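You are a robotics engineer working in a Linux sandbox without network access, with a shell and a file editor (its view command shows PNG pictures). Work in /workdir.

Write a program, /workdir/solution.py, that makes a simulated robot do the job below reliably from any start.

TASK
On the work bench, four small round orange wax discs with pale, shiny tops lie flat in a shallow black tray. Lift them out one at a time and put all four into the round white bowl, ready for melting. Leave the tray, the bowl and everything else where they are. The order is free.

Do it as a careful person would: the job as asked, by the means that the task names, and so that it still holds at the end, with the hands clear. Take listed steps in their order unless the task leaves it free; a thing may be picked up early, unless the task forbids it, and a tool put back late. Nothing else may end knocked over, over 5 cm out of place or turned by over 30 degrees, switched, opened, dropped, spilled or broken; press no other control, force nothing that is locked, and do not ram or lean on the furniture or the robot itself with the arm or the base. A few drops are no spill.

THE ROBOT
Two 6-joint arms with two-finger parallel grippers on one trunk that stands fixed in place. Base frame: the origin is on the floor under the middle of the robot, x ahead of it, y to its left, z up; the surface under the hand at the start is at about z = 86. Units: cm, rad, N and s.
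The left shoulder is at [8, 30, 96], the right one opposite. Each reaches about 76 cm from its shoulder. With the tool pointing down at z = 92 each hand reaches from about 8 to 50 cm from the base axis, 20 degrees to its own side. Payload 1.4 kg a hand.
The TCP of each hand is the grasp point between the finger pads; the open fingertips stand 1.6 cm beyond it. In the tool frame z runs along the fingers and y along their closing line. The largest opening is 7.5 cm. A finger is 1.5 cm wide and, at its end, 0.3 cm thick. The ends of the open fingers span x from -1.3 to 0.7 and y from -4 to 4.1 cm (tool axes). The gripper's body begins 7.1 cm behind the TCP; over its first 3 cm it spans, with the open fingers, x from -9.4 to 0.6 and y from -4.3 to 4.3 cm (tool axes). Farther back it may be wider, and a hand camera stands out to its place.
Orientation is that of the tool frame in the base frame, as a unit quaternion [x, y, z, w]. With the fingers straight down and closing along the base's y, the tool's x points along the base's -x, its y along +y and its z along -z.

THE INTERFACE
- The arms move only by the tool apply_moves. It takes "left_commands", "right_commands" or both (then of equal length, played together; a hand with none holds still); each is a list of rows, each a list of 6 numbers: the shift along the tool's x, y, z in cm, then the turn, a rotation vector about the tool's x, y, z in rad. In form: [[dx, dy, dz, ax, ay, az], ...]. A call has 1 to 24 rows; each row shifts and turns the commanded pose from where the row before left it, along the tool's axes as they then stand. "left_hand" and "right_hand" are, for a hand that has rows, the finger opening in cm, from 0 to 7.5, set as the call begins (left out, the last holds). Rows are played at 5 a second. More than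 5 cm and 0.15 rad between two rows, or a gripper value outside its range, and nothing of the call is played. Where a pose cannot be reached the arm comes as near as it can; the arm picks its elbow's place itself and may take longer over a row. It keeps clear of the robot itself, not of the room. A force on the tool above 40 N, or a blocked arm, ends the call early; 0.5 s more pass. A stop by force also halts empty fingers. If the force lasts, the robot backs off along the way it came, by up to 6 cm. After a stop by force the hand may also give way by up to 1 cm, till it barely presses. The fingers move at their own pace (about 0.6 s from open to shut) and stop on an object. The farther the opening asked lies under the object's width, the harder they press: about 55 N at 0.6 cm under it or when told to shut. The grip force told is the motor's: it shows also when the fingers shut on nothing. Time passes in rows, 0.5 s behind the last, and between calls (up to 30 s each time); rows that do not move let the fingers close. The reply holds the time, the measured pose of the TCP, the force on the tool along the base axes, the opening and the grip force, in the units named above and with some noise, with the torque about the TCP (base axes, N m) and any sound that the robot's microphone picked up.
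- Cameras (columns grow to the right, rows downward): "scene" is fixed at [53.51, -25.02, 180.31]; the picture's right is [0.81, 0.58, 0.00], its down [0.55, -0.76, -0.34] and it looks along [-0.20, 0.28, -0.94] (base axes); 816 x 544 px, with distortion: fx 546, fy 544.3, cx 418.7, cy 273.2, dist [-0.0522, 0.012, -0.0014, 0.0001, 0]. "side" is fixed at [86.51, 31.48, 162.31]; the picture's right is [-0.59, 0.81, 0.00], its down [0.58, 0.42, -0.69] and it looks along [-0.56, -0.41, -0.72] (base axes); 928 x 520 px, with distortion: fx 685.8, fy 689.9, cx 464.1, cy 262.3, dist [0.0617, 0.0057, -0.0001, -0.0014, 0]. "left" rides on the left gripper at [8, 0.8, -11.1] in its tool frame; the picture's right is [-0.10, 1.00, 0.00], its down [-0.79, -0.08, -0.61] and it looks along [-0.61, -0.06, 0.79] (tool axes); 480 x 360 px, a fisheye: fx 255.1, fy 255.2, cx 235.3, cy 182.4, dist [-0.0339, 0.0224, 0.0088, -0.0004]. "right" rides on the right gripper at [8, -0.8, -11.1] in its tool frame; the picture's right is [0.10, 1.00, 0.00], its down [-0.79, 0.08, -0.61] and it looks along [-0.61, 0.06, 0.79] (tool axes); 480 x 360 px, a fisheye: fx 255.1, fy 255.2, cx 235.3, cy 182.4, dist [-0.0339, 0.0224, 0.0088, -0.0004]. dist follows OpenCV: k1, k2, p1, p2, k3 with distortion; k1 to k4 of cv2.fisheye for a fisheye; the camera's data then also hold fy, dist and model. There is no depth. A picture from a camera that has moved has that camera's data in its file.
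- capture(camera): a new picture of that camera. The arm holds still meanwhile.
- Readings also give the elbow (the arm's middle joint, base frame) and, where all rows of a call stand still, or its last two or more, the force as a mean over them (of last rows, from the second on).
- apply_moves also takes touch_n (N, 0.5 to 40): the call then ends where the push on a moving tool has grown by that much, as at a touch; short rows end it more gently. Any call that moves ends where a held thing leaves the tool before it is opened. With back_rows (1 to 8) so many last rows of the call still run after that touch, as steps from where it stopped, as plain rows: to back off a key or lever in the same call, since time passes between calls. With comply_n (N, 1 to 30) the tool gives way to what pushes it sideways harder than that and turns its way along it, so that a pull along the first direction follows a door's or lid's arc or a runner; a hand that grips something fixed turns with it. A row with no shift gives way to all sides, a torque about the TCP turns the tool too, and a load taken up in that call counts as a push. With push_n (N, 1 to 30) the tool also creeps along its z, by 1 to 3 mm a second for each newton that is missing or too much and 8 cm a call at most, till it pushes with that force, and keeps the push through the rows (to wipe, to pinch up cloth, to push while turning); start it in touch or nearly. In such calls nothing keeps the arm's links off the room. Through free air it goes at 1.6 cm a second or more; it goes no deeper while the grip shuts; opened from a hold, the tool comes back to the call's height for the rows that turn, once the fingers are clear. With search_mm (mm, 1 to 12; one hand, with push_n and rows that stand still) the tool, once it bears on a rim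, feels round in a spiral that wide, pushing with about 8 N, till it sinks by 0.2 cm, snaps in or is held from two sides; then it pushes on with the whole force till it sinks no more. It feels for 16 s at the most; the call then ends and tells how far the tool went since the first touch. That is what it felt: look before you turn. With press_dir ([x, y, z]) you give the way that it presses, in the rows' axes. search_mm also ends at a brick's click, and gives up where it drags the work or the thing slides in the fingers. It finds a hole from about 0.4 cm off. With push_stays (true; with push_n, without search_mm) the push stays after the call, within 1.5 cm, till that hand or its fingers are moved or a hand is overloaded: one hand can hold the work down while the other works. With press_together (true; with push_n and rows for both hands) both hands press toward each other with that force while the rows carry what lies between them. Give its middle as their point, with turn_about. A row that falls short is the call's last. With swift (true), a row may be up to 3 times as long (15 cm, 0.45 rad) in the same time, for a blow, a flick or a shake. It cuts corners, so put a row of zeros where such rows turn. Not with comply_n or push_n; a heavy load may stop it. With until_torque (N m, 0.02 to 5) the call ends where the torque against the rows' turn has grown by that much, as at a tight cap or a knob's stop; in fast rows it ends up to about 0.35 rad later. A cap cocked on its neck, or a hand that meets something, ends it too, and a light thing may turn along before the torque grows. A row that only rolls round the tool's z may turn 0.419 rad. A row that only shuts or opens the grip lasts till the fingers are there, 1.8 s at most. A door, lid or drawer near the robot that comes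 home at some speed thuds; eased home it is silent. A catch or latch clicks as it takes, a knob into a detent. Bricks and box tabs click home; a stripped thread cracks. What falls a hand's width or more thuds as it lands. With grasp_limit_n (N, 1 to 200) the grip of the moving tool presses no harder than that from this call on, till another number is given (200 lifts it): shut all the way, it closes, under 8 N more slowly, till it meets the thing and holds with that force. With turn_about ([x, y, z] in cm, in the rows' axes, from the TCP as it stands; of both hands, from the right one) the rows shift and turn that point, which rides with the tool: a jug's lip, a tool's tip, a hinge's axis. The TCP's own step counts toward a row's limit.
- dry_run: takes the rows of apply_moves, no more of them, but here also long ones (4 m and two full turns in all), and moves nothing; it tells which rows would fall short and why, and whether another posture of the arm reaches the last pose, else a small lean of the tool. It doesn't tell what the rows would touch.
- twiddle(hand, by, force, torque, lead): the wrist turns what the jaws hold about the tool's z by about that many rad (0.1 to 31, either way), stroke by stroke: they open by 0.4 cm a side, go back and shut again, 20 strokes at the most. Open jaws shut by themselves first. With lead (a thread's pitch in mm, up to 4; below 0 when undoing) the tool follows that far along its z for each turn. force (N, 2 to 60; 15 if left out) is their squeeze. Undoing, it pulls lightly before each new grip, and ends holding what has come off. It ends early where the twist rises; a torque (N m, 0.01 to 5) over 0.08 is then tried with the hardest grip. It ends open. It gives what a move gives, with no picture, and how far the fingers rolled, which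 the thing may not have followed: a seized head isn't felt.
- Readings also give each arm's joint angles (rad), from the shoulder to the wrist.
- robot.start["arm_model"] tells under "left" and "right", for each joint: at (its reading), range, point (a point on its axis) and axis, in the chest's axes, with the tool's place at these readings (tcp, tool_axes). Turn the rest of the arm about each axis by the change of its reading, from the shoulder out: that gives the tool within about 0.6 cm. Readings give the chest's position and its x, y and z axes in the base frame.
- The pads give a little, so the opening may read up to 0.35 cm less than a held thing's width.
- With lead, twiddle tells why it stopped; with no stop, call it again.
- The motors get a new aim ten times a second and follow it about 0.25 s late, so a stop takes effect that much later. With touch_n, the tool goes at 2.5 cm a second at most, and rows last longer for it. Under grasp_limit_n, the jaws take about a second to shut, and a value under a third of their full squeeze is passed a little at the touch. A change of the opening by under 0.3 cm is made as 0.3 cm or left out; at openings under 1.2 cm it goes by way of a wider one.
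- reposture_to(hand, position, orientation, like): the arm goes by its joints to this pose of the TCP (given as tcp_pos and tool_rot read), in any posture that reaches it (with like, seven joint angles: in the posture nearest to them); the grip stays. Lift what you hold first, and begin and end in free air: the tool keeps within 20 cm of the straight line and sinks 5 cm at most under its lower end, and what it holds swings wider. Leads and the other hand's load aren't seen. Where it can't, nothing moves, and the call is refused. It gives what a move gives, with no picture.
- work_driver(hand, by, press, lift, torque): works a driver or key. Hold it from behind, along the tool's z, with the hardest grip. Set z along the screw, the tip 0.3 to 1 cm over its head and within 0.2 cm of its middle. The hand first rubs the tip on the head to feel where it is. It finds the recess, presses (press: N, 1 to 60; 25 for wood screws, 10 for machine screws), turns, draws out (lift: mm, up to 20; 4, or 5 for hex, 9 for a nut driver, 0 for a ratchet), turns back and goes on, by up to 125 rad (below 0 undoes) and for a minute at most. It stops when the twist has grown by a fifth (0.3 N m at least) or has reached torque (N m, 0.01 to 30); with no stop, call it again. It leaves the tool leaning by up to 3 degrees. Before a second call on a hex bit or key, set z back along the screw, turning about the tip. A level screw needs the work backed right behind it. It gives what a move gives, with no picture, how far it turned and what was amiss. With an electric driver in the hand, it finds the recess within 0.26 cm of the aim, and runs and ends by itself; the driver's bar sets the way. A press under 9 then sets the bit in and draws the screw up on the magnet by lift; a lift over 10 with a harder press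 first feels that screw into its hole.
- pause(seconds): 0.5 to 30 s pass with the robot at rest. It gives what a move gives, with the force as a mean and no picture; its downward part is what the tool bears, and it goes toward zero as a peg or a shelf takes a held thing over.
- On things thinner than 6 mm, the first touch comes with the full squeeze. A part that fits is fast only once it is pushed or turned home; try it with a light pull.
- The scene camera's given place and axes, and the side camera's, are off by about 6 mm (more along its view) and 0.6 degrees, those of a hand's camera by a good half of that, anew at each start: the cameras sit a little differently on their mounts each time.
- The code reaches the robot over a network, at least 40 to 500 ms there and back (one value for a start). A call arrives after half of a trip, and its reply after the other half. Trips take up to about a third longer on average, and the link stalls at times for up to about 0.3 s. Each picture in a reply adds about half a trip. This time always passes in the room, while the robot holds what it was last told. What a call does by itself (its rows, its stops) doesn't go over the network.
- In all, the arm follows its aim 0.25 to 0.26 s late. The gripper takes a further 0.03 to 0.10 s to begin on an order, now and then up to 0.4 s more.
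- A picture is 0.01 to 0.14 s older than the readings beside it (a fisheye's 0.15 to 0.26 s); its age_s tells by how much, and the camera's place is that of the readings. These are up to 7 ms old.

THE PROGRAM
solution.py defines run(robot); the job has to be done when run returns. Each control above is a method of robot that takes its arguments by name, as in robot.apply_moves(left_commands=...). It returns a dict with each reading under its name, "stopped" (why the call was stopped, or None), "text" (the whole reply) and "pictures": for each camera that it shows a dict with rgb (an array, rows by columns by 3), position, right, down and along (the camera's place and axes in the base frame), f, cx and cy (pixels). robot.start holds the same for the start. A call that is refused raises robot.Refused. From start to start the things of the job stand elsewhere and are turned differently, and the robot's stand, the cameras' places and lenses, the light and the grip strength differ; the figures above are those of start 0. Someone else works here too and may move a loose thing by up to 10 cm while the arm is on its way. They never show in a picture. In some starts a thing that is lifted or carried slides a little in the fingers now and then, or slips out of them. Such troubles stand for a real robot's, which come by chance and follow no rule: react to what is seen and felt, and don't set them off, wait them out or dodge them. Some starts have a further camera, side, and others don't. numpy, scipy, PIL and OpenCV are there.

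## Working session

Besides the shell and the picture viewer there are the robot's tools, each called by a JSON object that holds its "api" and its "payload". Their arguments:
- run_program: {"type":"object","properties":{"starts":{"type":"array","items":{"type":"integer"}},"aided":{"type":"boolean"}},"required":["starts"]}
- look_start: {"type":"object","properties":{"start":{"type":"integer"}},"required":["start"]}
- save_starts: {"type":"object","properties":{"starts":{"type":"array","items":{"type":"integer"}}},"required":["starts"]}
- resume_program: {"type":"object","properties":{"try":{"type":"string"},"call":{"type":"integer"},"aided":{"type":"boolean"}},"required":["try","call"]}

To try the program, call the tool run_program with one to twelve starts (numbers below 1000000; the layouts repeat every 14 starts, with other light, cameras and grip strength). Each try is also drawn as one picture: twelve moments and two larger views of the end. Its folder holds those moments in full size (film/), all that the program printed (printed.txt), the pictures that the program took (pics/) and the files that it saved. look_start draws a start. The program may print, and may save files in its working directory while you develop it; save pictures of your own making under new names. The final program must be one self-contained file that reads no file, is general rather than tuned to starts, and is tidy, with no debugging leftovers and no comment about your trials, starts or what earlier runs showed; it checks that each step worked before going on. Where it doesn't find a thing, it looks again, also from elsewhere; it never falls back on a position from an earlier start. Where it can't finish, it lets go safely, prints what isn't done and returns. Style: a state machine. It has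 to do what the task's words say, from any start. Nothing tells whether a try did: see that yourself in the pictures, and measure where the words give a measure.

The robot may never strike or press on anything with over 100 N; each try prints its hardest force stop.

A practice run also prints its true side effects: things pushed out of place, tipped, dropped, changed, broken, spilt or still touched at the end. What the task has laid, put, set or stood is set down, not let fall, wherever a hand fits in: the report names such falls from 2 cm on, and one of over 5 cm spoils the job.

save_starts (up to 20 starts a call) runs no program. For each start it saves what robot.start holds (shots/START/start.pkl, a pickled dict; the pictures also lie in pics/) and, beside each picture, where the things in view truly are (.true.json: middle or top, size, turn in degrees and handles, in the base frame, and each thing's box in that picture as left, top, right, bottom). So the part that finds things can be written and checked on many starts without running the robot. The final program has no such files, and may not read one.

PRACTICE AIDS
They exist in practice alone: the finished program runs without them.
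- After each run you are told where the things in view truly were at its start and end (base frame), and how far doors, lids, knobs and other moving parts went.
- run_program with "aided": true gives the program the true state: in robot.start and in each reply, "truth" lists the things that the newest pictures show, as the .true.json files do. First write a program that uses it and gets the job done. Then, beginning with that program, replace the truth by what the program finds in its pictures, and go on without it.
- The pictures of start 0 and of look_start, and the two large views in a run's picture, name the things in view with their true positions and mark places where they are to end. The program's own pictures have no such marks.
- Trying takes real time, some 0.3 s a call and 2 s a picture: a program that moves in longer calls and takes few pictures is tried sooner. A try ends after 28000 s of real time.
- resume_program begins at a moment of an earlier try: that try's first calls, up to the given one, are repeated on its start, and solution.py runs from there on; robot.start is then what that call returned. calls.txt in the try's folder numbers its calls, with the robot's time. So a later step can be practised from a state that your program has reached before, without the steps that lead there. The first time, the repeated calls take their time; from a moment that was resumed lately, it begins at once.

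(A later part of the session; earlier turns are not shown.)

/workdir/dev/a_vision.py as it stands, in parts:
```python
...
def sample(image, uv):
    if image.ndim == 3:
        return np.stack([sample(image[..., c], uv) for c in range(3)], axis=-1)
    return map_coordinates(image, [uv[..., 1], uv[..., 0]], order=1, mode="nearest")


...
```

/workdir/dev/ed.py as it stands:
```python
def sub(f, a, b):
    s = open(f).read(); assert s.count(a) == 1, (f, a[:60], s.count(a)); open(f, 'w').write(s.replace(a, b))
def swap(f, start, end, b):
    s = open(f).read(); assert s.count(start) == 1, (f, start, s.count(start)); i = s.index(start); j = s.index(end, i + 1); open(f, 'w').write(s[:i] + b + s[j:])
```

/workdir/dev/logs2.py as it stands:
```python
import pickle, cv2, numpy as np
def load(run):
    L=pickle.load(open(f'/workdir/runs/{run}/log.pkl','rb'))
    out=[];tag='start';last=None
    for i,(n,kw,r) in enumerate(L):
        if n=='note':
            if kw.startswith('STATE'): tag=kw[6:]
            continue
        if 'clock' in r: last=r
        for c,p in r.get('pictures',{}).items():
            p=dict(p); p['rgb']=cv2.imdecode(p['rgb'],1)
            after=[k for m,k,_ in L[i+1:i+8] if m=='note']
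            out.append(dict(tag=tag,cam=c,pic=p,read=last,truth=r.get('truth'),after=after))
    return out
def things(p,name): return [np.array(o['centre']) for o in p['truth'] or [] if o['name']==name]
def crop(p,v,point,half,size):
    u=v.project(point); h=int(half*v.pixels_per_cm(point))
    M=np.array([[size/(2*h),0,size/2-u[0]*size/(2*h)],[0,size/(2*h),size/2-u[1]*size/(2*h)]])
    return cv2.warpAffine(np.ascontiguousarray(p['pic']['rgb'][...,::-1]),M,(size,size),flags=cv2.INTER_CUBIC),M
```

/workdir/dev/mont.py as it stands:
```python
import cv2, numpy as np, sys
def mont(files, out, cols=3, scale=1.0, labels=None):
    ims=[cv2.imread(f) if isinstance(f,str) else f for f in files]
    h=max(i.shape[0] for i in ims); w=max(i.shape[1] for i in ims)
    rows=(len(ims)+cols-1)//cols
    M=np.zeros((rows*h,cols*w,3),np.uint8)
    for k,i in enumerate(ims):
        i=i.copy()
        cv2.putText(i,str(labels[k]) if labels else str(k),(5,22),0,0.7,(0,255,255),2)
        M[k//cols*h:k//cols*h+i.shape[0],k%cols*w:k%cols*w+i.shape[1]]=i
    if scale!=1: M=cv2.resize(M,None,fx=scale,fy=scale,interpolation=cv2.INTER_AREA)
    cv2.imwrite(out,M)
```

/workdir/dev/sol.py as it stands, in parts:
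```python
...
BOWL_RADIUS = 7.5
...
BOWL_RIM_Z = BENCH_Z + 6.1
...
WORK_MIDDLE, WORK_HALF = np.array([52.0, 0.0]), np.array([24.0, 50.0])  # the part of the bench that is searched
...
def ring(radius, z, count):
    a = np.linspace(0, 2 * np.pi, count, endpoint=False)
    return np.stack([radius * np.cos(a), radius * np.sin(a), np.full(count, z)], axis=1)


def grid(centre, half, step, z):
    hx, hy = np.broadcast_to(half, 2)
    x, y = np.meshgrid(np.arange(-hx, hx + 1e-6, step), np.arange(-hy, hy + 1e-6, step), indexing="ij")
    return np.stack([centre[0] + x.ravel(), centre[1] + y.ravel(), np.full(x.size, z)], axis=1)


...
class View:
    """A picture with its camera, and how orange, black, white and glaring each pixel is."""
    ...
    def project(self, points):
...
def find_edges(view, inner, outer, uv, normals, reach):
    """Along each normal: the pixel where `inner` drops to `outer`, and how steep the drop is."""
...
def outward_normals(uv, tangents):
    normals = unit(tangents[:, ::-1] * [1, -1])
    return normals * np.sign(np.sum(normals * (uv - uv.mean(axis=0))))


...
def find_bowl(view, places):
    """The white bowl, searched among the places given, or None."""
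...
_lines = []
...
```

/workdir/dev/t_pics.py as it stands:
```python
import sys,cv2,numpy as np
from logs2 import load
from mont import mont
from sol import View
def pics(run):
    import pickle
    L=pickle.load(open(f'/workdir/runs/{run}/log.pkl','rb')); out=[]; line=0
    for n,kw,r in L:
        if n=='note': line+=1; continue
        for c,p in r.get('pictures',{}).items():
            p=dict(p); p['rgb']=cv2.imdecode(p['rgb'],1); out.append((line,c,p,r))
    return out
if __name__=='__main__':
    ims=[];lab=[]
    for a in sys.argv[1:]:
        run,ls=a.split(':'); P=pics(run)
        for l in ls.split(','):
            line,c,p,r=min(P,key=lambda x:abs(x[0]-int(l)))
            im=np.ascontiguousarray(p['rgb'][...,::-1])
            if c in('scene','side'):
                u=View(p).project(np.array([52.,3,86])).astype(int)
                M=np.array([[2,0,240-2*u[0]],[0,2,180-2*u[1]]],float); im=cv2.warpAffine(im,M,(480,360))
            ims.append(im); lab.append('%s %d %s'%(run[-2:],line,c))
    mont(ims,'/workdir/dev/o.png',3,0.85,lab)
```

```bash
cd /workdir/dev && cat > t_bowlq.py <<'E'
import sys,numpy as np,cv2,sol
from sol import *
from t_pics import pics
from mont import mont
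ims=[];lab=[]
for a in sys.argv[1:]:
    run,l=a.split(':'); line,c,p,r=min(pics(run),key=lambda x:abs(x[0]-int(l)))
    v=View(p); sol._lines.clear(); b=find_bowl(v,grid(WORK_MIDDLE,WORK_HALF,0.8,BOWL_RIM_Z)); print(a,c,sol._lines)
    b=np.array(sol._lines[-1].split('[')[1].split(']')[0].split(),float)
    uv=v.project(b+ring(BOWL_RADIUS-.04,0,72)); n=outward_normals(uv,np.roll(uv,1,0)-np.roll(uv,-1,0))
    f,d=find_edges(v,v.white,v.white,uv,n,1.5); m=np.sum((f-uv)*n,1); print(' miss',np.percentile(m,[5,50,95]).round(2),'drop',np.percentile(d,[5,25,50,95]).round(2))
    u=v.project(b); M=np.array([[2.5,0,150-2.5*u[0]],[0,2.5,150-2.5*u[1]]]); im=cv2.warpAffine(np.ascontiguousarray(p['rgb'][...,::-1]),M,(300,300))
    for g,dd,mm in zip(f,d,m): cv2.circle(im,tuple((M@np.r_[g,1]).round().astype(int)),1,(255,0,0) if dd<0.2 else (0,255,0) if abs(mm)<1.2 else (0,0,255),-1)
    ims.append(im); lab.append(a[4:])
mont(ims,'o.png',4,1,lab)
E
grep -n -B2 "^bowl.* 0\.[45][0-9]$" ../runs/022_start42/trace.txt ../runs/027_start62/trace.txt | grep bowl | head -4; python3 t_bowlq.py 027_start58:11 027_start58:396 2>&1 | tail; sed -n 519,545p ../runs/027_start58/trace.txt | cut -c1-150
```

```text
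../runs/022_start42/trace.txt:113:bowl [47.79 10.36 92.11] 0.51
../runs/022_start42/trace.txt:228:bowl [47.79 10.37 92.11] 0.48
../runs/022_start42/trace.txt:428:bowl [47.78 10.37 92.12] 0.56
../runs/022_start42/trace.txt:544:bowl [47.78 10.36 92.11] 0.45
027_start58:11 scene ['bowl [52.18 19.14 92.16] 0.62']
 miss [-0.02  0.88  2.07] drop [0.98 1.31 1.5  1.84]
027_start58:396 scene ['bowl [52.15  8.65 92.15] 0.53']
 miss [-0.05  1.03  2.32] drop [0.78 1.   1.24 2.38]
survey [ 43.87 -13.93 184.68] [52.13  8.64 92.15] out [] in [[53.98  7.89 86.4 ] [50.38 10.29 86.4 ] [49.58  7.49 86.4 ]]
   truth make[58.5,-18.6,87.0]y90 wash[52.3,8.5,89.1] wax [50.8,9.8,87.2] wax [51.7,2.0,86.8] wax [50.5,7.2,88.0]t37 wax [54.2,7.7,87.2]
bowl [51.57  8.28 92.07] 0.99
cand [72.5 -9.5 86.4] 0.39 0.41
cand [ 72.5 -18.5  86.4] 0.21 0.33
survey [ 70.22  41.1  169.78] [51.57  8.28 92.07] out [] in [[53.42  7.73 86.4 ] [50.22  9.73 86.4 ] [49.22  6.93 86.4 ]]
mv l 413.70 tip [ 41.95  21.11 101.47] lag [-0.06  0.11 -0.13] tilt 8.13 w 4.59 0.00 F [-4.8  1.7 -2.7]  
   truth make[58.5,-18.6,87.0]y90 wash[52.3,8.5,89.1] wax [50.8,9.8,87.2] wax [51.7,2.0,86.8] wax [50.5,7.2,88.0]t37 wax [54.2,7.7,87.2]
mv l 416.90 tip [ 43.     2.5  101.66] lag [ 0.93 -0.46  0.07] tilt 15.58 w 4.59 0.10 F [-5.8  4.2 -4.8]  
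   truth make[58.5,-18.6,87.0]y90 wash[52.3,8.5,89.1] wax [50.8,9.8,87.2] wax [51.7,2.0,86.8] wax [50.5,7.2,88.0]t37 wax [54.2,7.7,87.2]
mv l 421.20 tip [29.97 40.08 97.33] lag [-0.01  0.07 -0.27] tilt 15.07 w 4.59 0.00 F [4.9 0.2 3.1]  
bowl [52.43  8.16 92.06] 0.82
cand [76.   3.5 86.4] 0.21 0.36
survey [ 33.12  24.14 113.08] [52.43  8.16 92.06] out [] in [[52.28  8.41 86.4 ]]
bowl [52.45  7.37 92.94] 1.00
cand [ 73.5 -14.5  86.4] 0.41 0.76
cand [ 73.5 -17.5  86.4] 0.33 0.63
cand [73.5 -3.  86.4] 0.27 0.51
scale 100.01
tray [ 59.43 -19.89  86.4 ] 90.15 0.75
survey [ 35.04   9.6  111.94] [52.45  7.37 92.94] out [[ 73.5  -14.75  86.  ]] in [[50.9   8.62 86.4 ] [54.5   6.62 86.4 ] [51.3   5.82 86.4 ]]
STATE choose
costs 156.26 90.23 39.00
choose right [ 73.5  -14.75  86.  ] 90.23 0 room 5.58 lean 8   [ 55.48 -11.19  86.4 ]
STATE approach
mv r 426.30 tip [ 74.12 -14.88  96.51] lag [ 0.1  -0.55  0.73] tilt 60.49 w 4.58 0.00 F [-1.4  0.4  0.5]  
mv r 429.40 tip [ 73.65 -14.28  90.35] lag [-0.03 -0.45  0.33] tilt 55.42 w 4.58 0.00 F [-7.  -1.8 -1. ]  
```

```bash
cd /workdir/dev && mkdir -p old/v15 && cp a_vision.py b_plan.py c_job.py old/v15/ && cat > t_hue.py <<'E'
import sys,re,glob,numpy as np,sol
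from sol import *
from t_pics import pics
from multiprocessing import Pool
def one(run):
    out=[];W=[];L=open(f'../runs/{run}/trace.txt').read().split('\n'); T=None
    for line,c,p,r in pics(run):
        st=next((l for l in L[:line][::-1] if l.startswith('STATE')),'')
        nxt=L[line:line+40]
        if st=='STATE carry' and c=='scene' and nxt[0].startswith('bowl [') :
            v=View(p); b=np.array(re.search(r'\[([^\]]*)\]',nxt[0]).group(1).split(),float)
            W.append(np.mean(abs(sample(v.orange,v.project(b+ring(6.0,0,48)))-v.wood)<0.25))
        if st!='STATE survey': continue
        v=View(p); lg=np.log(v.smooth+10)
        for l in nxt:
            if l.startswith('survey'): break
            if l.startswith('cand'):
                pl=np.array(re.search(r'\[([^\]]*)\]',l).group(1).split(),float); s,q=map(float,l.split()[-2:])
                if q<0.5: continue
                px=sample(lg,v.project(pl+np.vstack([ring(1.4,0.8,12),ring(0.7,0.8,6)])))
                hue=np.median((px[:,0]-px[:,1])/np.maximum(px[:,0]-px[:,2],0.1))
                out.append((c if c in('scene','side') else 'hand',pl[0]<66 and s+q>1.25,hue,s,q))
    return out,W
if __name__=='__main__':
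    runs=[f[8:] for r in sys.argv[1:] for f in glob.glob(f'../runs/{r}*')]
    R=Pool(6).map(one,runs); O=sum([x[0] for x in R],[]); W=sum([x[1] for x in R],[])
    print('wooden share',len(W),np.percentile(W,[50,99,100]).round(2))
    for c in('scene','side','hand'):
        for t in(True,False):
            a=np.array([x[2:] for x in O if x[0]==c and x[1]==t])
            if len(a): print(c,t,len(a),'hue',np.percentile(a[:,0],[0,5,50,95,100]).round(2),'score',np.percentile(a[:,1],[0,50,100]).round(2),'q',np.percentile(a[:,2],[0,50,100]).round(2))
E
python3 t_hue.py 011 020 022 024 027
```

```text
wooden share 175 [0.   0.08 0.1 ]
scene True 800 hue [0.2  0.23 0.27 0.31 0.38] score [0.54 1.17 1.35] q [0.8 1.  1. ]
scene False 73 hue [0.11 0.16 0.34 0.36 0.37] score [0.22 0.29 0.5 ] q [0.5  0.51 0.8 ]
hand True 100 hue [0.09 0.13 0.31 0.35 0.47] score [0.62 0.82 1.18] q [0.64 1.   1.  ]
hand False 36 hue [0.13 0.13 0.31 0.36 0.4 ] score [0.2  0.22 0.42] q [0.5  0.55 1.  ]
```

```bash
cd /workdir/dev && python3 - <<'E'
from ed import *
sub('t_hue.py','hue=np.median((px[:,0]-px[:,1])/np.maximum(px[:,0]-px[:,2],0.1))','''w=lg[...,0]-lg[...,2]; hue=np.median(px[:,0]-px[:,1])-np.median((lg[...,0]-lg[...,1])[abs(w-v.wood)<0.1])
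                if q>0.62 and s+q>1.1 and (hue<0.08 or s<0.6): print(run,line,c,pl,s,q,round(hue,2))''')
E
python3 t_hue.py 011 020 022 024 027 | awk '!s[$1 $3 $4 $5 $6]++' | cut -c1-120 | tail -32
```

```text
024_start40 457 left [55.5 -4.5 86.4] 0.9 1.0 -0.14
020_start14 230 scene [45.5  2.  86.4] 0.38 0.8 0.11
022_start51 11 scene [ 51.5 -17.   86.4] 0.73 0.88 0.05
022_start51 76 scene [51.5 -7.5 86.4] 0.67 0.87 0.03
022_start51 132 scene [ 51.5 -17.5  86.4] 0.71 0.86 0.04
022_start45 11 scene [ 45.  -16.5  86.4] 1.0 1.0 0.06
022_start45 11 scene [45.  -6.5 86.4] 0.99 1.0 0.04
022_start45 11 scene [ 51.  -16.5  86.4] 0.86 0.98 0.07
022_start45 11 scene [51.  -6.5 86.4] 0.82 1.0 0.02
022_start45 130 scene [44.5 -3.  86.4] 0.99 1.0 0.03
022_start45 274 scene [43.  -9.5 86.4] 0.97 1.0 0.05
022_start45 389 scene [44.  -5.5 86.4] 0.98 1.0 0.04
024_start41 70 left [ 42.  -13.   86.4] 1.01 1.0 -0.14
024_start41 70 left [ 48.  -12.5  86.4] 0.94 1.0 -0.05
024_start41 72 left [47.5 -2.  86.4] 1.03 1.0 0.06
024_start41 167 left [ 42.  -12.   86.4] 1.0 1.0 0.07
024_start41 167 left [ 48.  -12.   86.4] 0.76 0.96 0.05
020_start24 423 left [39.5 21.5 86.4] 0.62 0.64 -0.02
027_start59 11 scene [45.5 -6.  86.4] 0.98 1.0 0.07
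027_start59 11 scene [51.5 -6.  86.4] 0.85 0.95 0.06
027_start59 11 scene [ 51.5 -16.   86.4] 0.83 0.96 0.08
027_start59 127 scene [45.  -3.  86.4] 1.04 1.0 0.06
027_start59 190 scene [ 45.5 -16.   86.4] 0.9 1.0 0.07
027_start59 245 scene [44.5 -2.5 86.4] 1.09 1.0 0.05
027_start59 359 scene [45.  -2.5 86.4] 0.99 0.95 0.04
027_start63 11 scene [56.  -7.5 86.4] 0.87 0.96 0.08
027_start63 129 scene [56.  -7.  86.4] 0.81 1.0 0.07
wooden share 175 [0.   0.08 0.1 ]
scene True 800 hue [0.02 0.07 0.14 0.18 0.2 ] score [0.54 1.17 1.35] q [0.8 1.  1. ]
scene False 73 hue [-0.06 -0.05  0.14  0.34  0.34] score [0.22 0.29 0.5 ] q [0.5  0.51 0.8 ]
hand True 100 hue [-0.15 -0.14  0.12  0.16  0.17] score [0.62 0.82 1.18] q [0.64 1.   1.  ]
hand False 36 hue [-0.14 -0.08  0.02  0.14  0.15] score [0.2  0.22 0.42] q [0.5  0.55 1.  ]
```

```bash
cd /workdir/dev && wc -l a_vision.py b_plan.py c_job.py && cat a_vision.py
```

```text
  388 a_vision.py
  361 b_plan.py
  289 c_job.py
 1038 total
"""Lift four wax discs out of the black tray, one at a time, and set them into the white bowl.

The fixed camera gives the layout, the hand cameras guide the last centimetres. A disc that is
too far for the arm at the bowl is first moved within its reach by the other arm. One that lies
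against a wall is first shoved clear with a fingertip.
Lengths are in cm. A disc's place is the middle of its foot, the bowl's the middle of its rim.
"""
from collections import namedtuple
from itertools import chain, islice, product

import cv2
import numpy as np
from scipy.ndimage import map_coordinates
from scipy.optimize import least_squares
from scipy.spatial import ConvexHull
from scipy.spatial.transform import Rotation

UP = np.array([0.0, 0.0, 1.0])
CORNERS = np.array([(-1, -1), (-1, 1), (1, -1), (1, 1)])

# The things
DISC_COUNT = 4
DISC_RADIUS = 1.87
DISC_PROFILE = np.array([(DISC_RADIUS, 0.2), (1.81, 0.54), (1.70, 0.88), (1.52, 1.21), (1.31, 1.55)])  # radius, height
BENCH_Z = 86.0
FLOOR_Z = BENCH_Z + 0.4  # inside the tray and the bowl
TRAY_HALF = np.array([13.5, 8.5])
TRAY_WALL = 0.35
TRAY_RIM_Z = BENCH_Z + 2.0
BOWL_RADIUS = 7.5
BOWL_FLOOR_RADIUS = 4.35
BOWL_RIM_Z = BENCH_Z + 6.1
BOWL_DEPTH = BOWL_RIM_Z - FLOOR_Z
WORK_MIDDLE, WORK_HALF = np.array([52.0, 0.0]), np.array([24.0, 50.0])  # the part of the bench that is searched

# The robot; points are in the tool frame
UPPER_ARM, FOREARM, WRIST_LINK = 26.4, 25.2, 7.37
WRIST_BEND = np.radians(100)
WRIST = np.array([-4.3, 0.0, -16.7])
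TIP = np.array([0.6, 0.0, 1.6])  # between the fingertips' lowest corners
CAMERA = np.array([8.0, 0.0, -11.1])
FINGER_PROFILE = np.array([  # distance from the tip, x of the slanting edge, thickness
    (0.0, -0.8, 0.33), (0.9, -1.3, 0.53), (1.8, -2.1, 0.72), (4.0, -4.0, 1.35), (5.6, -6.0, 1.85), (7.0, -9.4, 2.3)])
FINGER_EDGE = np.array([  # a finger's outline in the hand camera, y counted from the pad
    (-0.7, 0.09, 1.6), (-0.5, 0.06, 1.6), (-0.27, 0.04, 1.6), (-0.1, 0.03, 1.6), (0.1, 0.03, 1.6),
    (0.25, 0.03, 1.6), (0.4, 0.04, 1.6), (0.55, 0.1, 1.6), (0.6, 0.2, 1.6), (0.6, 0.3, 1.53),
    (0.6, 0.36, 1.27), (0.6, 0.41, 1.06), (0.6, 0.46, 0.85), (0.6, 0.52, 0.6), (0.6, 0.58, 0.33),
    (0.6, 0.63, 0.05), (0.6, 0.67, -0.25)])

# The handling
LEAST_LEAN = 8  # degrees that the fingers lean away from the shoulder
EASY_LEAN = 29
BOWL_LEAN = 18  # leaves the fingers the same room at both their edges
LEAN_AHEAD, LEAN_UP = 2.4, 0.7  # degrees of lean for each cm of a glide
FRICTION_LAG = 1.2  # how far the joints' friction alone may keep the hand above its aim
OPENING = 4.6
GRIP_FORCE = 15
GRIP_PRESS = 0.5  # how far under the ground the hand is aimed while it grips
SURE_WIDTH = (3.5, 3.85)  # a narrower grip sits on the disc's slope, a wider one holds something else too
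SHOVE_LENGTH = 3.6
DRAG_HEIGHT = 1.15  # a little under the disc's top, so that a fingertip bears on it
LOW_CARRY = 4.2
OVER_RIM, UNDER_RIM = 3.0, 2.3  # where the hand stops to look at the bowl
TRAVEL_Z = BOWL_RIM_Z + 3.5
MOST_ATTEMPTS = 30


# ---------------------------------------------------------------- geometry

def unit(v):
    return v / (np.linalg.norm(v, axis=-1, keepdims=True) + 1e-9)


def gap(a, b):
    """Distance as seen from above."""
    return np.linalg.norm(a[..., :2] - b[..., :2], axis=-1)


def at_height(point, z):
    return np.array([point[0], point[1], z])


def ramp(x, low, high):
    return np.clip((x - low) / (high - low), 0.0, 1.0)


def ring(radius, z, count):
    a = np.linspace(0, 2 * np.pi, count, endpoint=False)
    return np.stack([radius * np.cos(a), radius * np.sin(a), np.full(count, z)], axis=1)


def grid(centre, half, step, z):
    hx, hy = np.broadcast_to(half, 2)
    x, y = np.meshgrid(np.arange(-hx, hx + 1e-6, step), np.arange(-hy, hy + 1e-6, step), indexing="ij")
    return np.stack([centre[0] + x.ravel(), centre[1] + y.ravel(), np.full(x.size, z)], axis=1)


def sight_lines(disc, camera):
    return np.linspace(disc + ring(DISC_RADIUS, 0.4, 8), camera[None], 30)


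def ahead_of(rot):
    """The level direction across the hand's closing line, toward which the fingers lean."""
    return unit(np.cross(rot[:, 1], UP))


def lean_of(rot):
    return np.degrees(np.arctan2(rot[:, 2] @ ahead_of(rot), -rot[2, 2]))


def hand_body():
    """Points on the open fingers, between their tips and under the camera; from the tip, in tool axes."""
    back = np.r_[np.arange(0, 3, 0.4), np.arange(3.4, 7.1, 0.6)]
    edge, thickness = (np.interp(back, FINGER_PROFILE[:, 0], FINGER_PROFILE[:, k]) for k in (1, 2))
    fingers = [(x, side * (OPENING / 2 + y), TIP[2] - b) for b, e, t in zip(back, edge, thickness)
               for x in (e, (e + TIP[0]) / 2, TIP[0]) for y in (0, t) for side in (-1, 1)]
    between = [(TIP[0], y, TIP[2]) for y in np.linspace(-OPENING / 2, OPENING / 2, 12)]
    camera = [(x, y, -9.5) for x in (6.0, 8.0, 10.0) for y in (-2.0, 0.0, 2.0)]
    return np.array(fingers + between + camera) - TIP


DISC = np.vstack([ring(radius, z, 36) for radius, z in DISC_PROFILE])
UPTURNED_DISC = DISC * [1, 1, -1] + DISC_PROFILE[-1, 1] * UP
HAND = hand_body()


# ---------------------------------------------------------------- seeing

class View:
    """A picture with its camera, and how orange, black, white and glaring each pixel is."""

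    def __init__(self, picture):
        self.rgb = np.asarray(picture["rgb"], np.float32)
        self.origin = np.array(picture["position"], float)
        self.axes = np.array([picture["right"], picture["down"], picture["along"]], float)
        self.focal = np.array([picture["f"], picture.get("fy", picture["f"])])
        self.centre = np.array([picture["cx"], picture["cy"]])
        self.dist = np.r_[picture.get("dist", []), np.zeros(5)]
        self.fisheye = picture.get("model") == "fisheye"
        self.smooth = cv2.GaussianBlur(self.rgb, (0, 0), 0.7)
        red, green, blue = np.moveaxis(np.log(self.smooth + 10), 2, 0)
        warmth = red - blue
        self.orange = np.clip(warmth, 0, 1.6)
        self.wood = np.median(warmth[warmth > np.percentile(warmth, 70)])
        self.black = -self.orange - 0.5 * red
        self.white = np.minimum(blue, green) - np.clip(warmth, 0, 1)
        self.whitest = np.percentile(self.white, 99)
        self.glare = ramp(self.smooth.min(axis=2), 150, 200)

    def project(self, points):
        c = (points - self.origin) @ self.axes.T
        k = self.dist
        if self.fisheye:
            r = np.hypot(c[..., 0], c[..., 1]) + 1e-9
            t = np.minimum(np.arctan2(r, c[..., 2]), 1.6)
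            t = t * (1 + t**2 * (k[0] + t**2 * (k[1] + t**2 * (k[2] + t**2 * k[3]))))
            xy = c[..., :2] * (t / r)[..., None]
        else:
            depth = np.maximum(c[..., 2], 1.0)
            x, y = np.clip(c[..., 0] / depth, -1.3, 1.3), np.clip(c[..., 1] / depth, -1.3, 1.3)
            r2 = x * x + y * y
            s = 1 + r2 * (k[0] + r2 * (k[1] + r2 * k[4]))
            xy = np.stack([x * s + 2 * k[2] * x * y + k[3] * (r2 + 2 * x * x),
                           y * s + 2 * k[3] * x * y + k[2] * (r2 + 2 * y * y)], axis=-1)
        return xy * self.focal + self.centre

    def sees(self, uv, margin=3):
        size = np.array(self.rgb.shape[1::-1])
        return np.all((uv >= margin) & (uv < size - margin), axis=-1)

    def pixels_per_cm(self, point):
        return self.focal[0] / np.linalg.norm(point - self.origin)


def sample(image, uv):
    if image.ndim == 3:
        return np.stack([sample(image[..., c], uv) for c in range(3)], axis=-1)
    return map_coordinates(image, [uv[..., 1], uv[..., 0]], order=1, mode="nearest")


def peaks(points, score, least, apart, most):
    score, found = score.copy(), []
    while len(found) < most and score.max() > least:
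        k = score.argmax()
        found.append((points[k], score[k]))
        score[gap(points, points[k]) < apart] = -np.inf
    return found


def soften(miss, scale):
    return np.sign(miss) * scale * np.sqrt(np.log1p((miss / scale) ** 2))


def find_edges(view, inner, outer, uv, normals, reach):
    """Along each normal: the pixel where `inner` drops to `outer`, and how steep the drop is."""
    def line(steps):
        return uv[:, None] + steps[..., None] * normals[:, None]

    steps = np.arange(-reach, reach + 0.01, 0.5)
    drop = sample(inner, line(steps - 1.75)) - sample(outer, line(steps + 1.75))
    best = np.argmax(drop * (1 - 0.35 * (steps / reach) ** 2), axis=1)
    offset = steps[best]
    for _ in range(2):
        colour = sample(view.rgb, line(offset[:, None] + np.linspace(-2.5, 2.5, 11)))
        span = colour[:, 0] - colour[:, -1]
        share = np.einsum("nkc,nc->nk", colour - colour[:, -1:], span) / (np.sum(span**2, axis=1)[:, None] + 1)
        offset = offset + np.clip(0.5 * (np.clip(share, 0, 1).sum(axis=1) - 5.5), -1, 1)
    return uv + offset[:, None] * normals, drop[np.arange(len(uv)), best] * view.sees(uv)


def outward_normals(uv, tangents):
    normals = unit(tangents[:, ::-1] * [1, -1])
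    return normals * np.sign(np.sum(normals * (uv - uv.mean(axis=0))))


def silhouette(view, points, count):
    """Points spread evenly round the outline of a convex body, and their normals in the picture."""
    uv = view.project(points)
    order = cv2.convexHull(uv.astype(np.float32), returnPoints=False).ravel()
    after = np.roll(order, -1)
    edges = uv[after] - uv[order]
    ends = np.r_[0, np.cumsum(np.linalg.norm(edges, axis=1))]
    along = (np.arange(count) + 0.5) / count * ends[-1]
    k = np.searchsorted(ends, along) - 1
    share = ((along - ends[k]) / (ends[k + 1] - ends[k]))[:, None]
    return points[order[k]] * (1 - share) + points[after[k]] * share, outward_normals(uv[order[k]], edges[k])


def locate_fingers(view, tcp, rot, opening):
    """The shift of the hand camera, in tool axes, that puts the fingers where it sees them, and the fit's quality."""
    fingers = [tcp + ((FINGER_EDGE + [0, opening / 2, 0]) * [1, side, 1]) @ rot.T for side in (-1, 1)]
    normals = np.vstack([outward_normals(uv, np.gradient(uv, axis=0)) for uv in map(view.project, fingers)])
    points = np.vstack(fingers)
    dark = -np.log(view.smooth.max(axis=2) + 20)
    shifts = np.mgrid[-1.4:1.41:0.1, -1.4:1.41:0.1, -1.6:1.61:0.4].reshape(3, -1).T @ view.axes
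    uv = view.project(points - shifts[:, None])
    contrast = np.clip(sample(dark, uv - 1.5 * normals) - sample(dark, uv + 2 * normals), -0.2, 0.3)
    shift = shifts[contrast.mean(axis=1).argmax()]

    def miss(shift):
        return np.sum((view.project(points - shift) - found) * normals, axis=1)

    for reach in (3, 2, 1.5):
        found, drop = find_edges(view, dark, dark, view.project(points - shift), normals, reach)
        weight = ramp(drop, 0.06, 0.16)
        shift = least_squares(lambda s: np.r_[weight * miss(s), s], shift, loss="soft_l1", f_scale=0.5).x
    return rot.T @ shift, np.mean(weight * (abs(miss(shift)) < 0.8))


def spot_discs(view, places, most=8):
    """Places among those given where an orange patch of a disc's size stands out, with a score, best first."""
    middle = places + 0.8 * UP
    sight = unit(middle - view.origin)
    across = unit(np.cross(sight, UP))
    rise = abs(sight[:, 2:])
    upright = np.cross(across, sight) * np.minimum(DISC_RADIUS, 1.6 * rise + 0.7 * np.sqrt(1 - rise**2))
    uv = view.project(middle)
    axes = np.stack([view.project(middle + DISC_RADIUS * across) - uv, view.project(middle + upright) - uv], axis=1)
    inside = uv[:, None] + np.vstack([ring(0.78, 0, 14), ring(0.4, 0, 6)])[:, :2] @ axes
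    around = uv[:, None] + ring(1.3, 0, 16)[:, :2] @ axes
    orange = sample(view.orange, inside)
    glare = sample(view.glare, inside) * (1 - ramp(sample(view.glare, around).mean(axis=1), 0.1, 0.4))[:, None]
    rank = np.round(13.4 + 0.25 * glare.sum(axis=1, keepdims=True)).astype(int)
    wax = np.take_along_axis(np.sort(orange, axis=1), rank, axis=1)
    filled = np.maximum(np.minimum(orange, wax), glare * wax).mean(axis=1)
    outside = np.sort(sample(view.orange, around), axis=1)
    score = filled - outside[:, 4:13].mean(axis=1) * 0.8 - outside[:, 13:].mean(axis=1) * 0.2
    score *= view.sees(inside, 0).all(axis=1) & (wax[:, 0] > view.wood + 0.25)
    return peaks(places, score, 0.2, 2.8, most)


def fit_disc(view, place, body=DISC, tilt=(0, 0, 0)):
    """Fit a disc's outline. Gives its place, its axis and the share of the outline that was found."""
    def pose(x, points):
        return Rotation.from_rotvec(x[3:]).apply(points) + x[:3]

    def miss(x):
        return np.sum((view.project(pose(x, outline)) - found) * normals, axis=1)

    outer = abs(view.orange - np.median(sample(view.orange, view.project(place + ring(3.2, 0, 24)))))
    inner = np.maximum(outer, view.glare)
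    x = guess = np.r_[place, tilt]
    freedom = np.array([1.5, 1.5, 1.5, 0.08, 0.08, 0.08])
    for reach in np.maximum(view.pixels_per_cm(place) * np.array([0.45, 0.3, 0.15, 0.1]), 1.5):
        points, normals = silhouette(view, pose(x, body), 56)
        outline = Rotation.from_rotvec(-x[3:]).apply(points - x[:3])
        found, drop = find_edges(view, inner, outer, view.project(points), normals, reach)
        weight = ramp(drop, 0.06, 0.2)
        x = least_squares(lambda x: np.r_[weight * soften(miss(x), reach / 3), (x - guess) / freedom], x).x
    place = at_height(x, pose(x, body)[:, 2].min() - body[:, 2].min())
    return place, Rotation.from_rotvec(x[3:]).apply(UP), np.mean(weight * (abs(miss(x)) < 1.0))


def find_disc(view, expected, within):
    """The best fit of the disc that is nearest to the expected place, or None. It may lie upturned or propped up."""
    spots = spot_discs(view, grid(expected, within + 1, 0.25, expected[2]))
    dbg('spots', [round(float(s), 2) for _, s in spots])  #DBG
    spot = min((spot for spot, _ in spots), key=lambda spot: gap(spot, expected), default=expected)
    sight = unit(spot + 0.8 * UP - view.origin)
    level = unit(sight * [1, 1, 0])
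    flat = [expected] + [spot + depth * sight + beyond * level for depth in (-3, -1.5, 0, 1.5) for beyond in (0, 0.4)]
    propped = [(spot + depth * sight + 0.2 * UP - 0.7 * np.cross(tilt, UP), body, tilt)
               for depth in (-3, -1) for body in (DISC, UPTURNED_DISC) for tilt in ring(0.6, 0, 8)]
    place, axis, quality = expected, UP, 0.0
    for guesses, gain in ((product(flat, [DISC]), 0), (product(flat, [UPTURNED_DISC]), 0.03), (propped, 0.12)):
        if quality < 0.97 - gain:
            fits = (fit_disc(view, *guess) for guess in guesses)
            fits = [fit for fit in fits if fit[0][2] > BENCH_Z - 1.2]
            fit = max(fits, key=lambda fit: fit[2], default=(place, axis, 0))
            dbg('fit', gain, fit[0], np.degrees(fit[1][:2]), fit[2])  #DBG
            if fit[2] >= quality + gain:
                place, axis, quality = fit
    dbg('disc', place, 'd', place - expected, 'axis', np.degrees(axis[:2]), 'q', quality)  #DBG
    if quality < 0.93:  # where its outline is partly missed, a disc seems smaller and so farther down
        place = place + sight * max(expected[2] - 0.25 - place[2], 0) / sight[2]
    on_sight = place + sight * (expected[2] - place[2]) / sight[2]
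    near = min(gap(place, expected), gap(on_sight, expected)) < within
    return (place, axis, quality) if near and quality > 0.5 else None


def fit_bowl(view, place):
    """Fit the bowl's rim. Gives its middle and the share of it that was found."""
    def rim(x):
        return view.project(Rotation.from_rotvec([x[3], x[4], 0]).apply(ring(BOWL_RADIUS - 0.04, 0, 72)) + x[:3])

    def miss(x):
        return np.sum((rim(x) - found) * normals, axis=1)

    x = guess = np.r_[place, 0, 0]
    scale = view.pixels_per_cm(place)
    freedom = np.array([3.0, 3.0, 1.5, 0.05, 0.05] if view.fisheye else [3.0, 3.0, 0.1, 0.003, 0.003])
    for reach in np.maximum(scale * np.array([0.9, 0.6, 0.3, 0.15, 0.1]), 1.5):
        uv = rim(x)
        normals = outward_normals(uv, np.roll(uv, 1, axis=0) - np.roll(uv, -1, axis=0))
        found, drop = find_edges(view, view.white, view.white, uv, normals, reach)
        weight = ramp(drop, 0.08, 0.25)
        x = least_squares(lambda x: np.r_[weight * soften(miss(x), reach / 3), (x - guess) / freedom], x).x
    return x[:3], np.mean(weight * (abs(miss(x)) < max(1.2, 0.1 * scale)))


def find_bowl(view, places):
    """The white bowl, searched among the places given, or None."""
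    inside, around = (view.project(places[:, None] + ring(BOWL_RADIUS + d, 0, 32)) for d in (-0.9, 0.9))
    white = sample(view.white, inside)
    contrast = np.clip(white - sample(view.white, around), -0.2, 0.5) * view.sees(around)
    score = np.mean(contrast * ramp(white, view.whitest - 1.0, view.whitest - 0.5), axis=1)
    fits = [fit_bowl(view, place) for place, _ in peaks(places, score, 0.08, 4.0, 3)]
    place, quality = max(fits, key=lambda fit: fit[1], default=(None, 0.0))
    dbg('bowl', place, quality)  #DBG
    return place if quality > 0.5 else None


def fit_tray(view, middle, heading):
    """Fit the tray's outline. Gives its middle, its turn and the share of the outline that was found."""
    def pose(x, points):
        return Rotation.from_euler("z", x[2]).apply(points * [x[3], x[3], 1]) + at_height(x, 0)

    def miss(x):
        return np.sum((view.project(pose(x, outline)) - found) * normals, axis=1)

    body = np.vstack([ring(1.2, 0, 16) + at_height((TRAY_HALF - 1.2 - inset) * corner, z)
                      for inset, z in ((0.0, TRAY_RIM_Z), (0.35, BENCH_Z + 0.2)) for corner in CORNERS])
    x = np.r_[middle[:2], heading, 1.0]  # the last is a scale, since the camera's distance is known only roughly
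    for reach in np.maximum(view.pixels_per_cm(middle) * np.array([1.5, 0.8, 0.4, 0.2]), 1.5):
        points, normals = silhouette(view, pose(x, body), 100)
        outline = Rotation.from_euler("z", -x[2]).apply(points - at_height(x, 0)) / [x[3], x[3], 1]
        found, drop = find_edges(view, view.black, view.black, view.project(points), normals, reach)
        weight = ramp(drop, 0.08, 0.25)
        x = least_squares(lambda x: np.r_[weight * soften(miss(x), reach / 3), (x[3] - 1) / 0.01], x).x
    quality = np.mean(weight * (abs(miss(x)) < max(1.2, 0.25 * view.pixels_per_cm(middle))))
    dbg('scale', 100 * x[3])  #DBG
    return at_height(x, FLOOR_Z), Rotation.from_euler("z", x[2]).as_matrix(), quality


def find_tray(view, places):
    """The black tray's middle and turn, searched among the places given, or None."""
    a, b = np.linspace(-0.88, 0.88, 14), np.linspace(-0.82, 0.82, 9)
    outward = np.array([(0, s) for s in (-1, 1) for _ in a] + [(s, 0) for s in (-1, 1) for _ in b])
    rim = np.array([(t, s) for s in (-1, 1) for t in a] + [(s, t) for s in (-1, 1) for t in b]) * TRAY_HALF
    guesses = []
    for heading in np.radians(np.arange(0, 180, 6)):
        turn = Rotation.from_euler("z", heading).as_matrix()[:, :2].T
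        inside, around = (view.project(places[:, None] + (rim + d * outward) @ turn) for d in (-0.6, 1.4))
        score = np.clip(sample(view.black, inside) - sample(view.black, around), -0.2, 0.7).mean(axis=1)
        guesses.append((score.max(), places[score.argmax()], heading))
    middle, turn, quality = fit_tray(view, *max(guesses, key=lambda guess: guess[0])[1:])
    dbg('tray', middle, np.degrees(np.arctan2(turn[1, 0], turn[0, 0])), quality)  #DBG
    return (middle, turn) if quality > 0.45 else None
```

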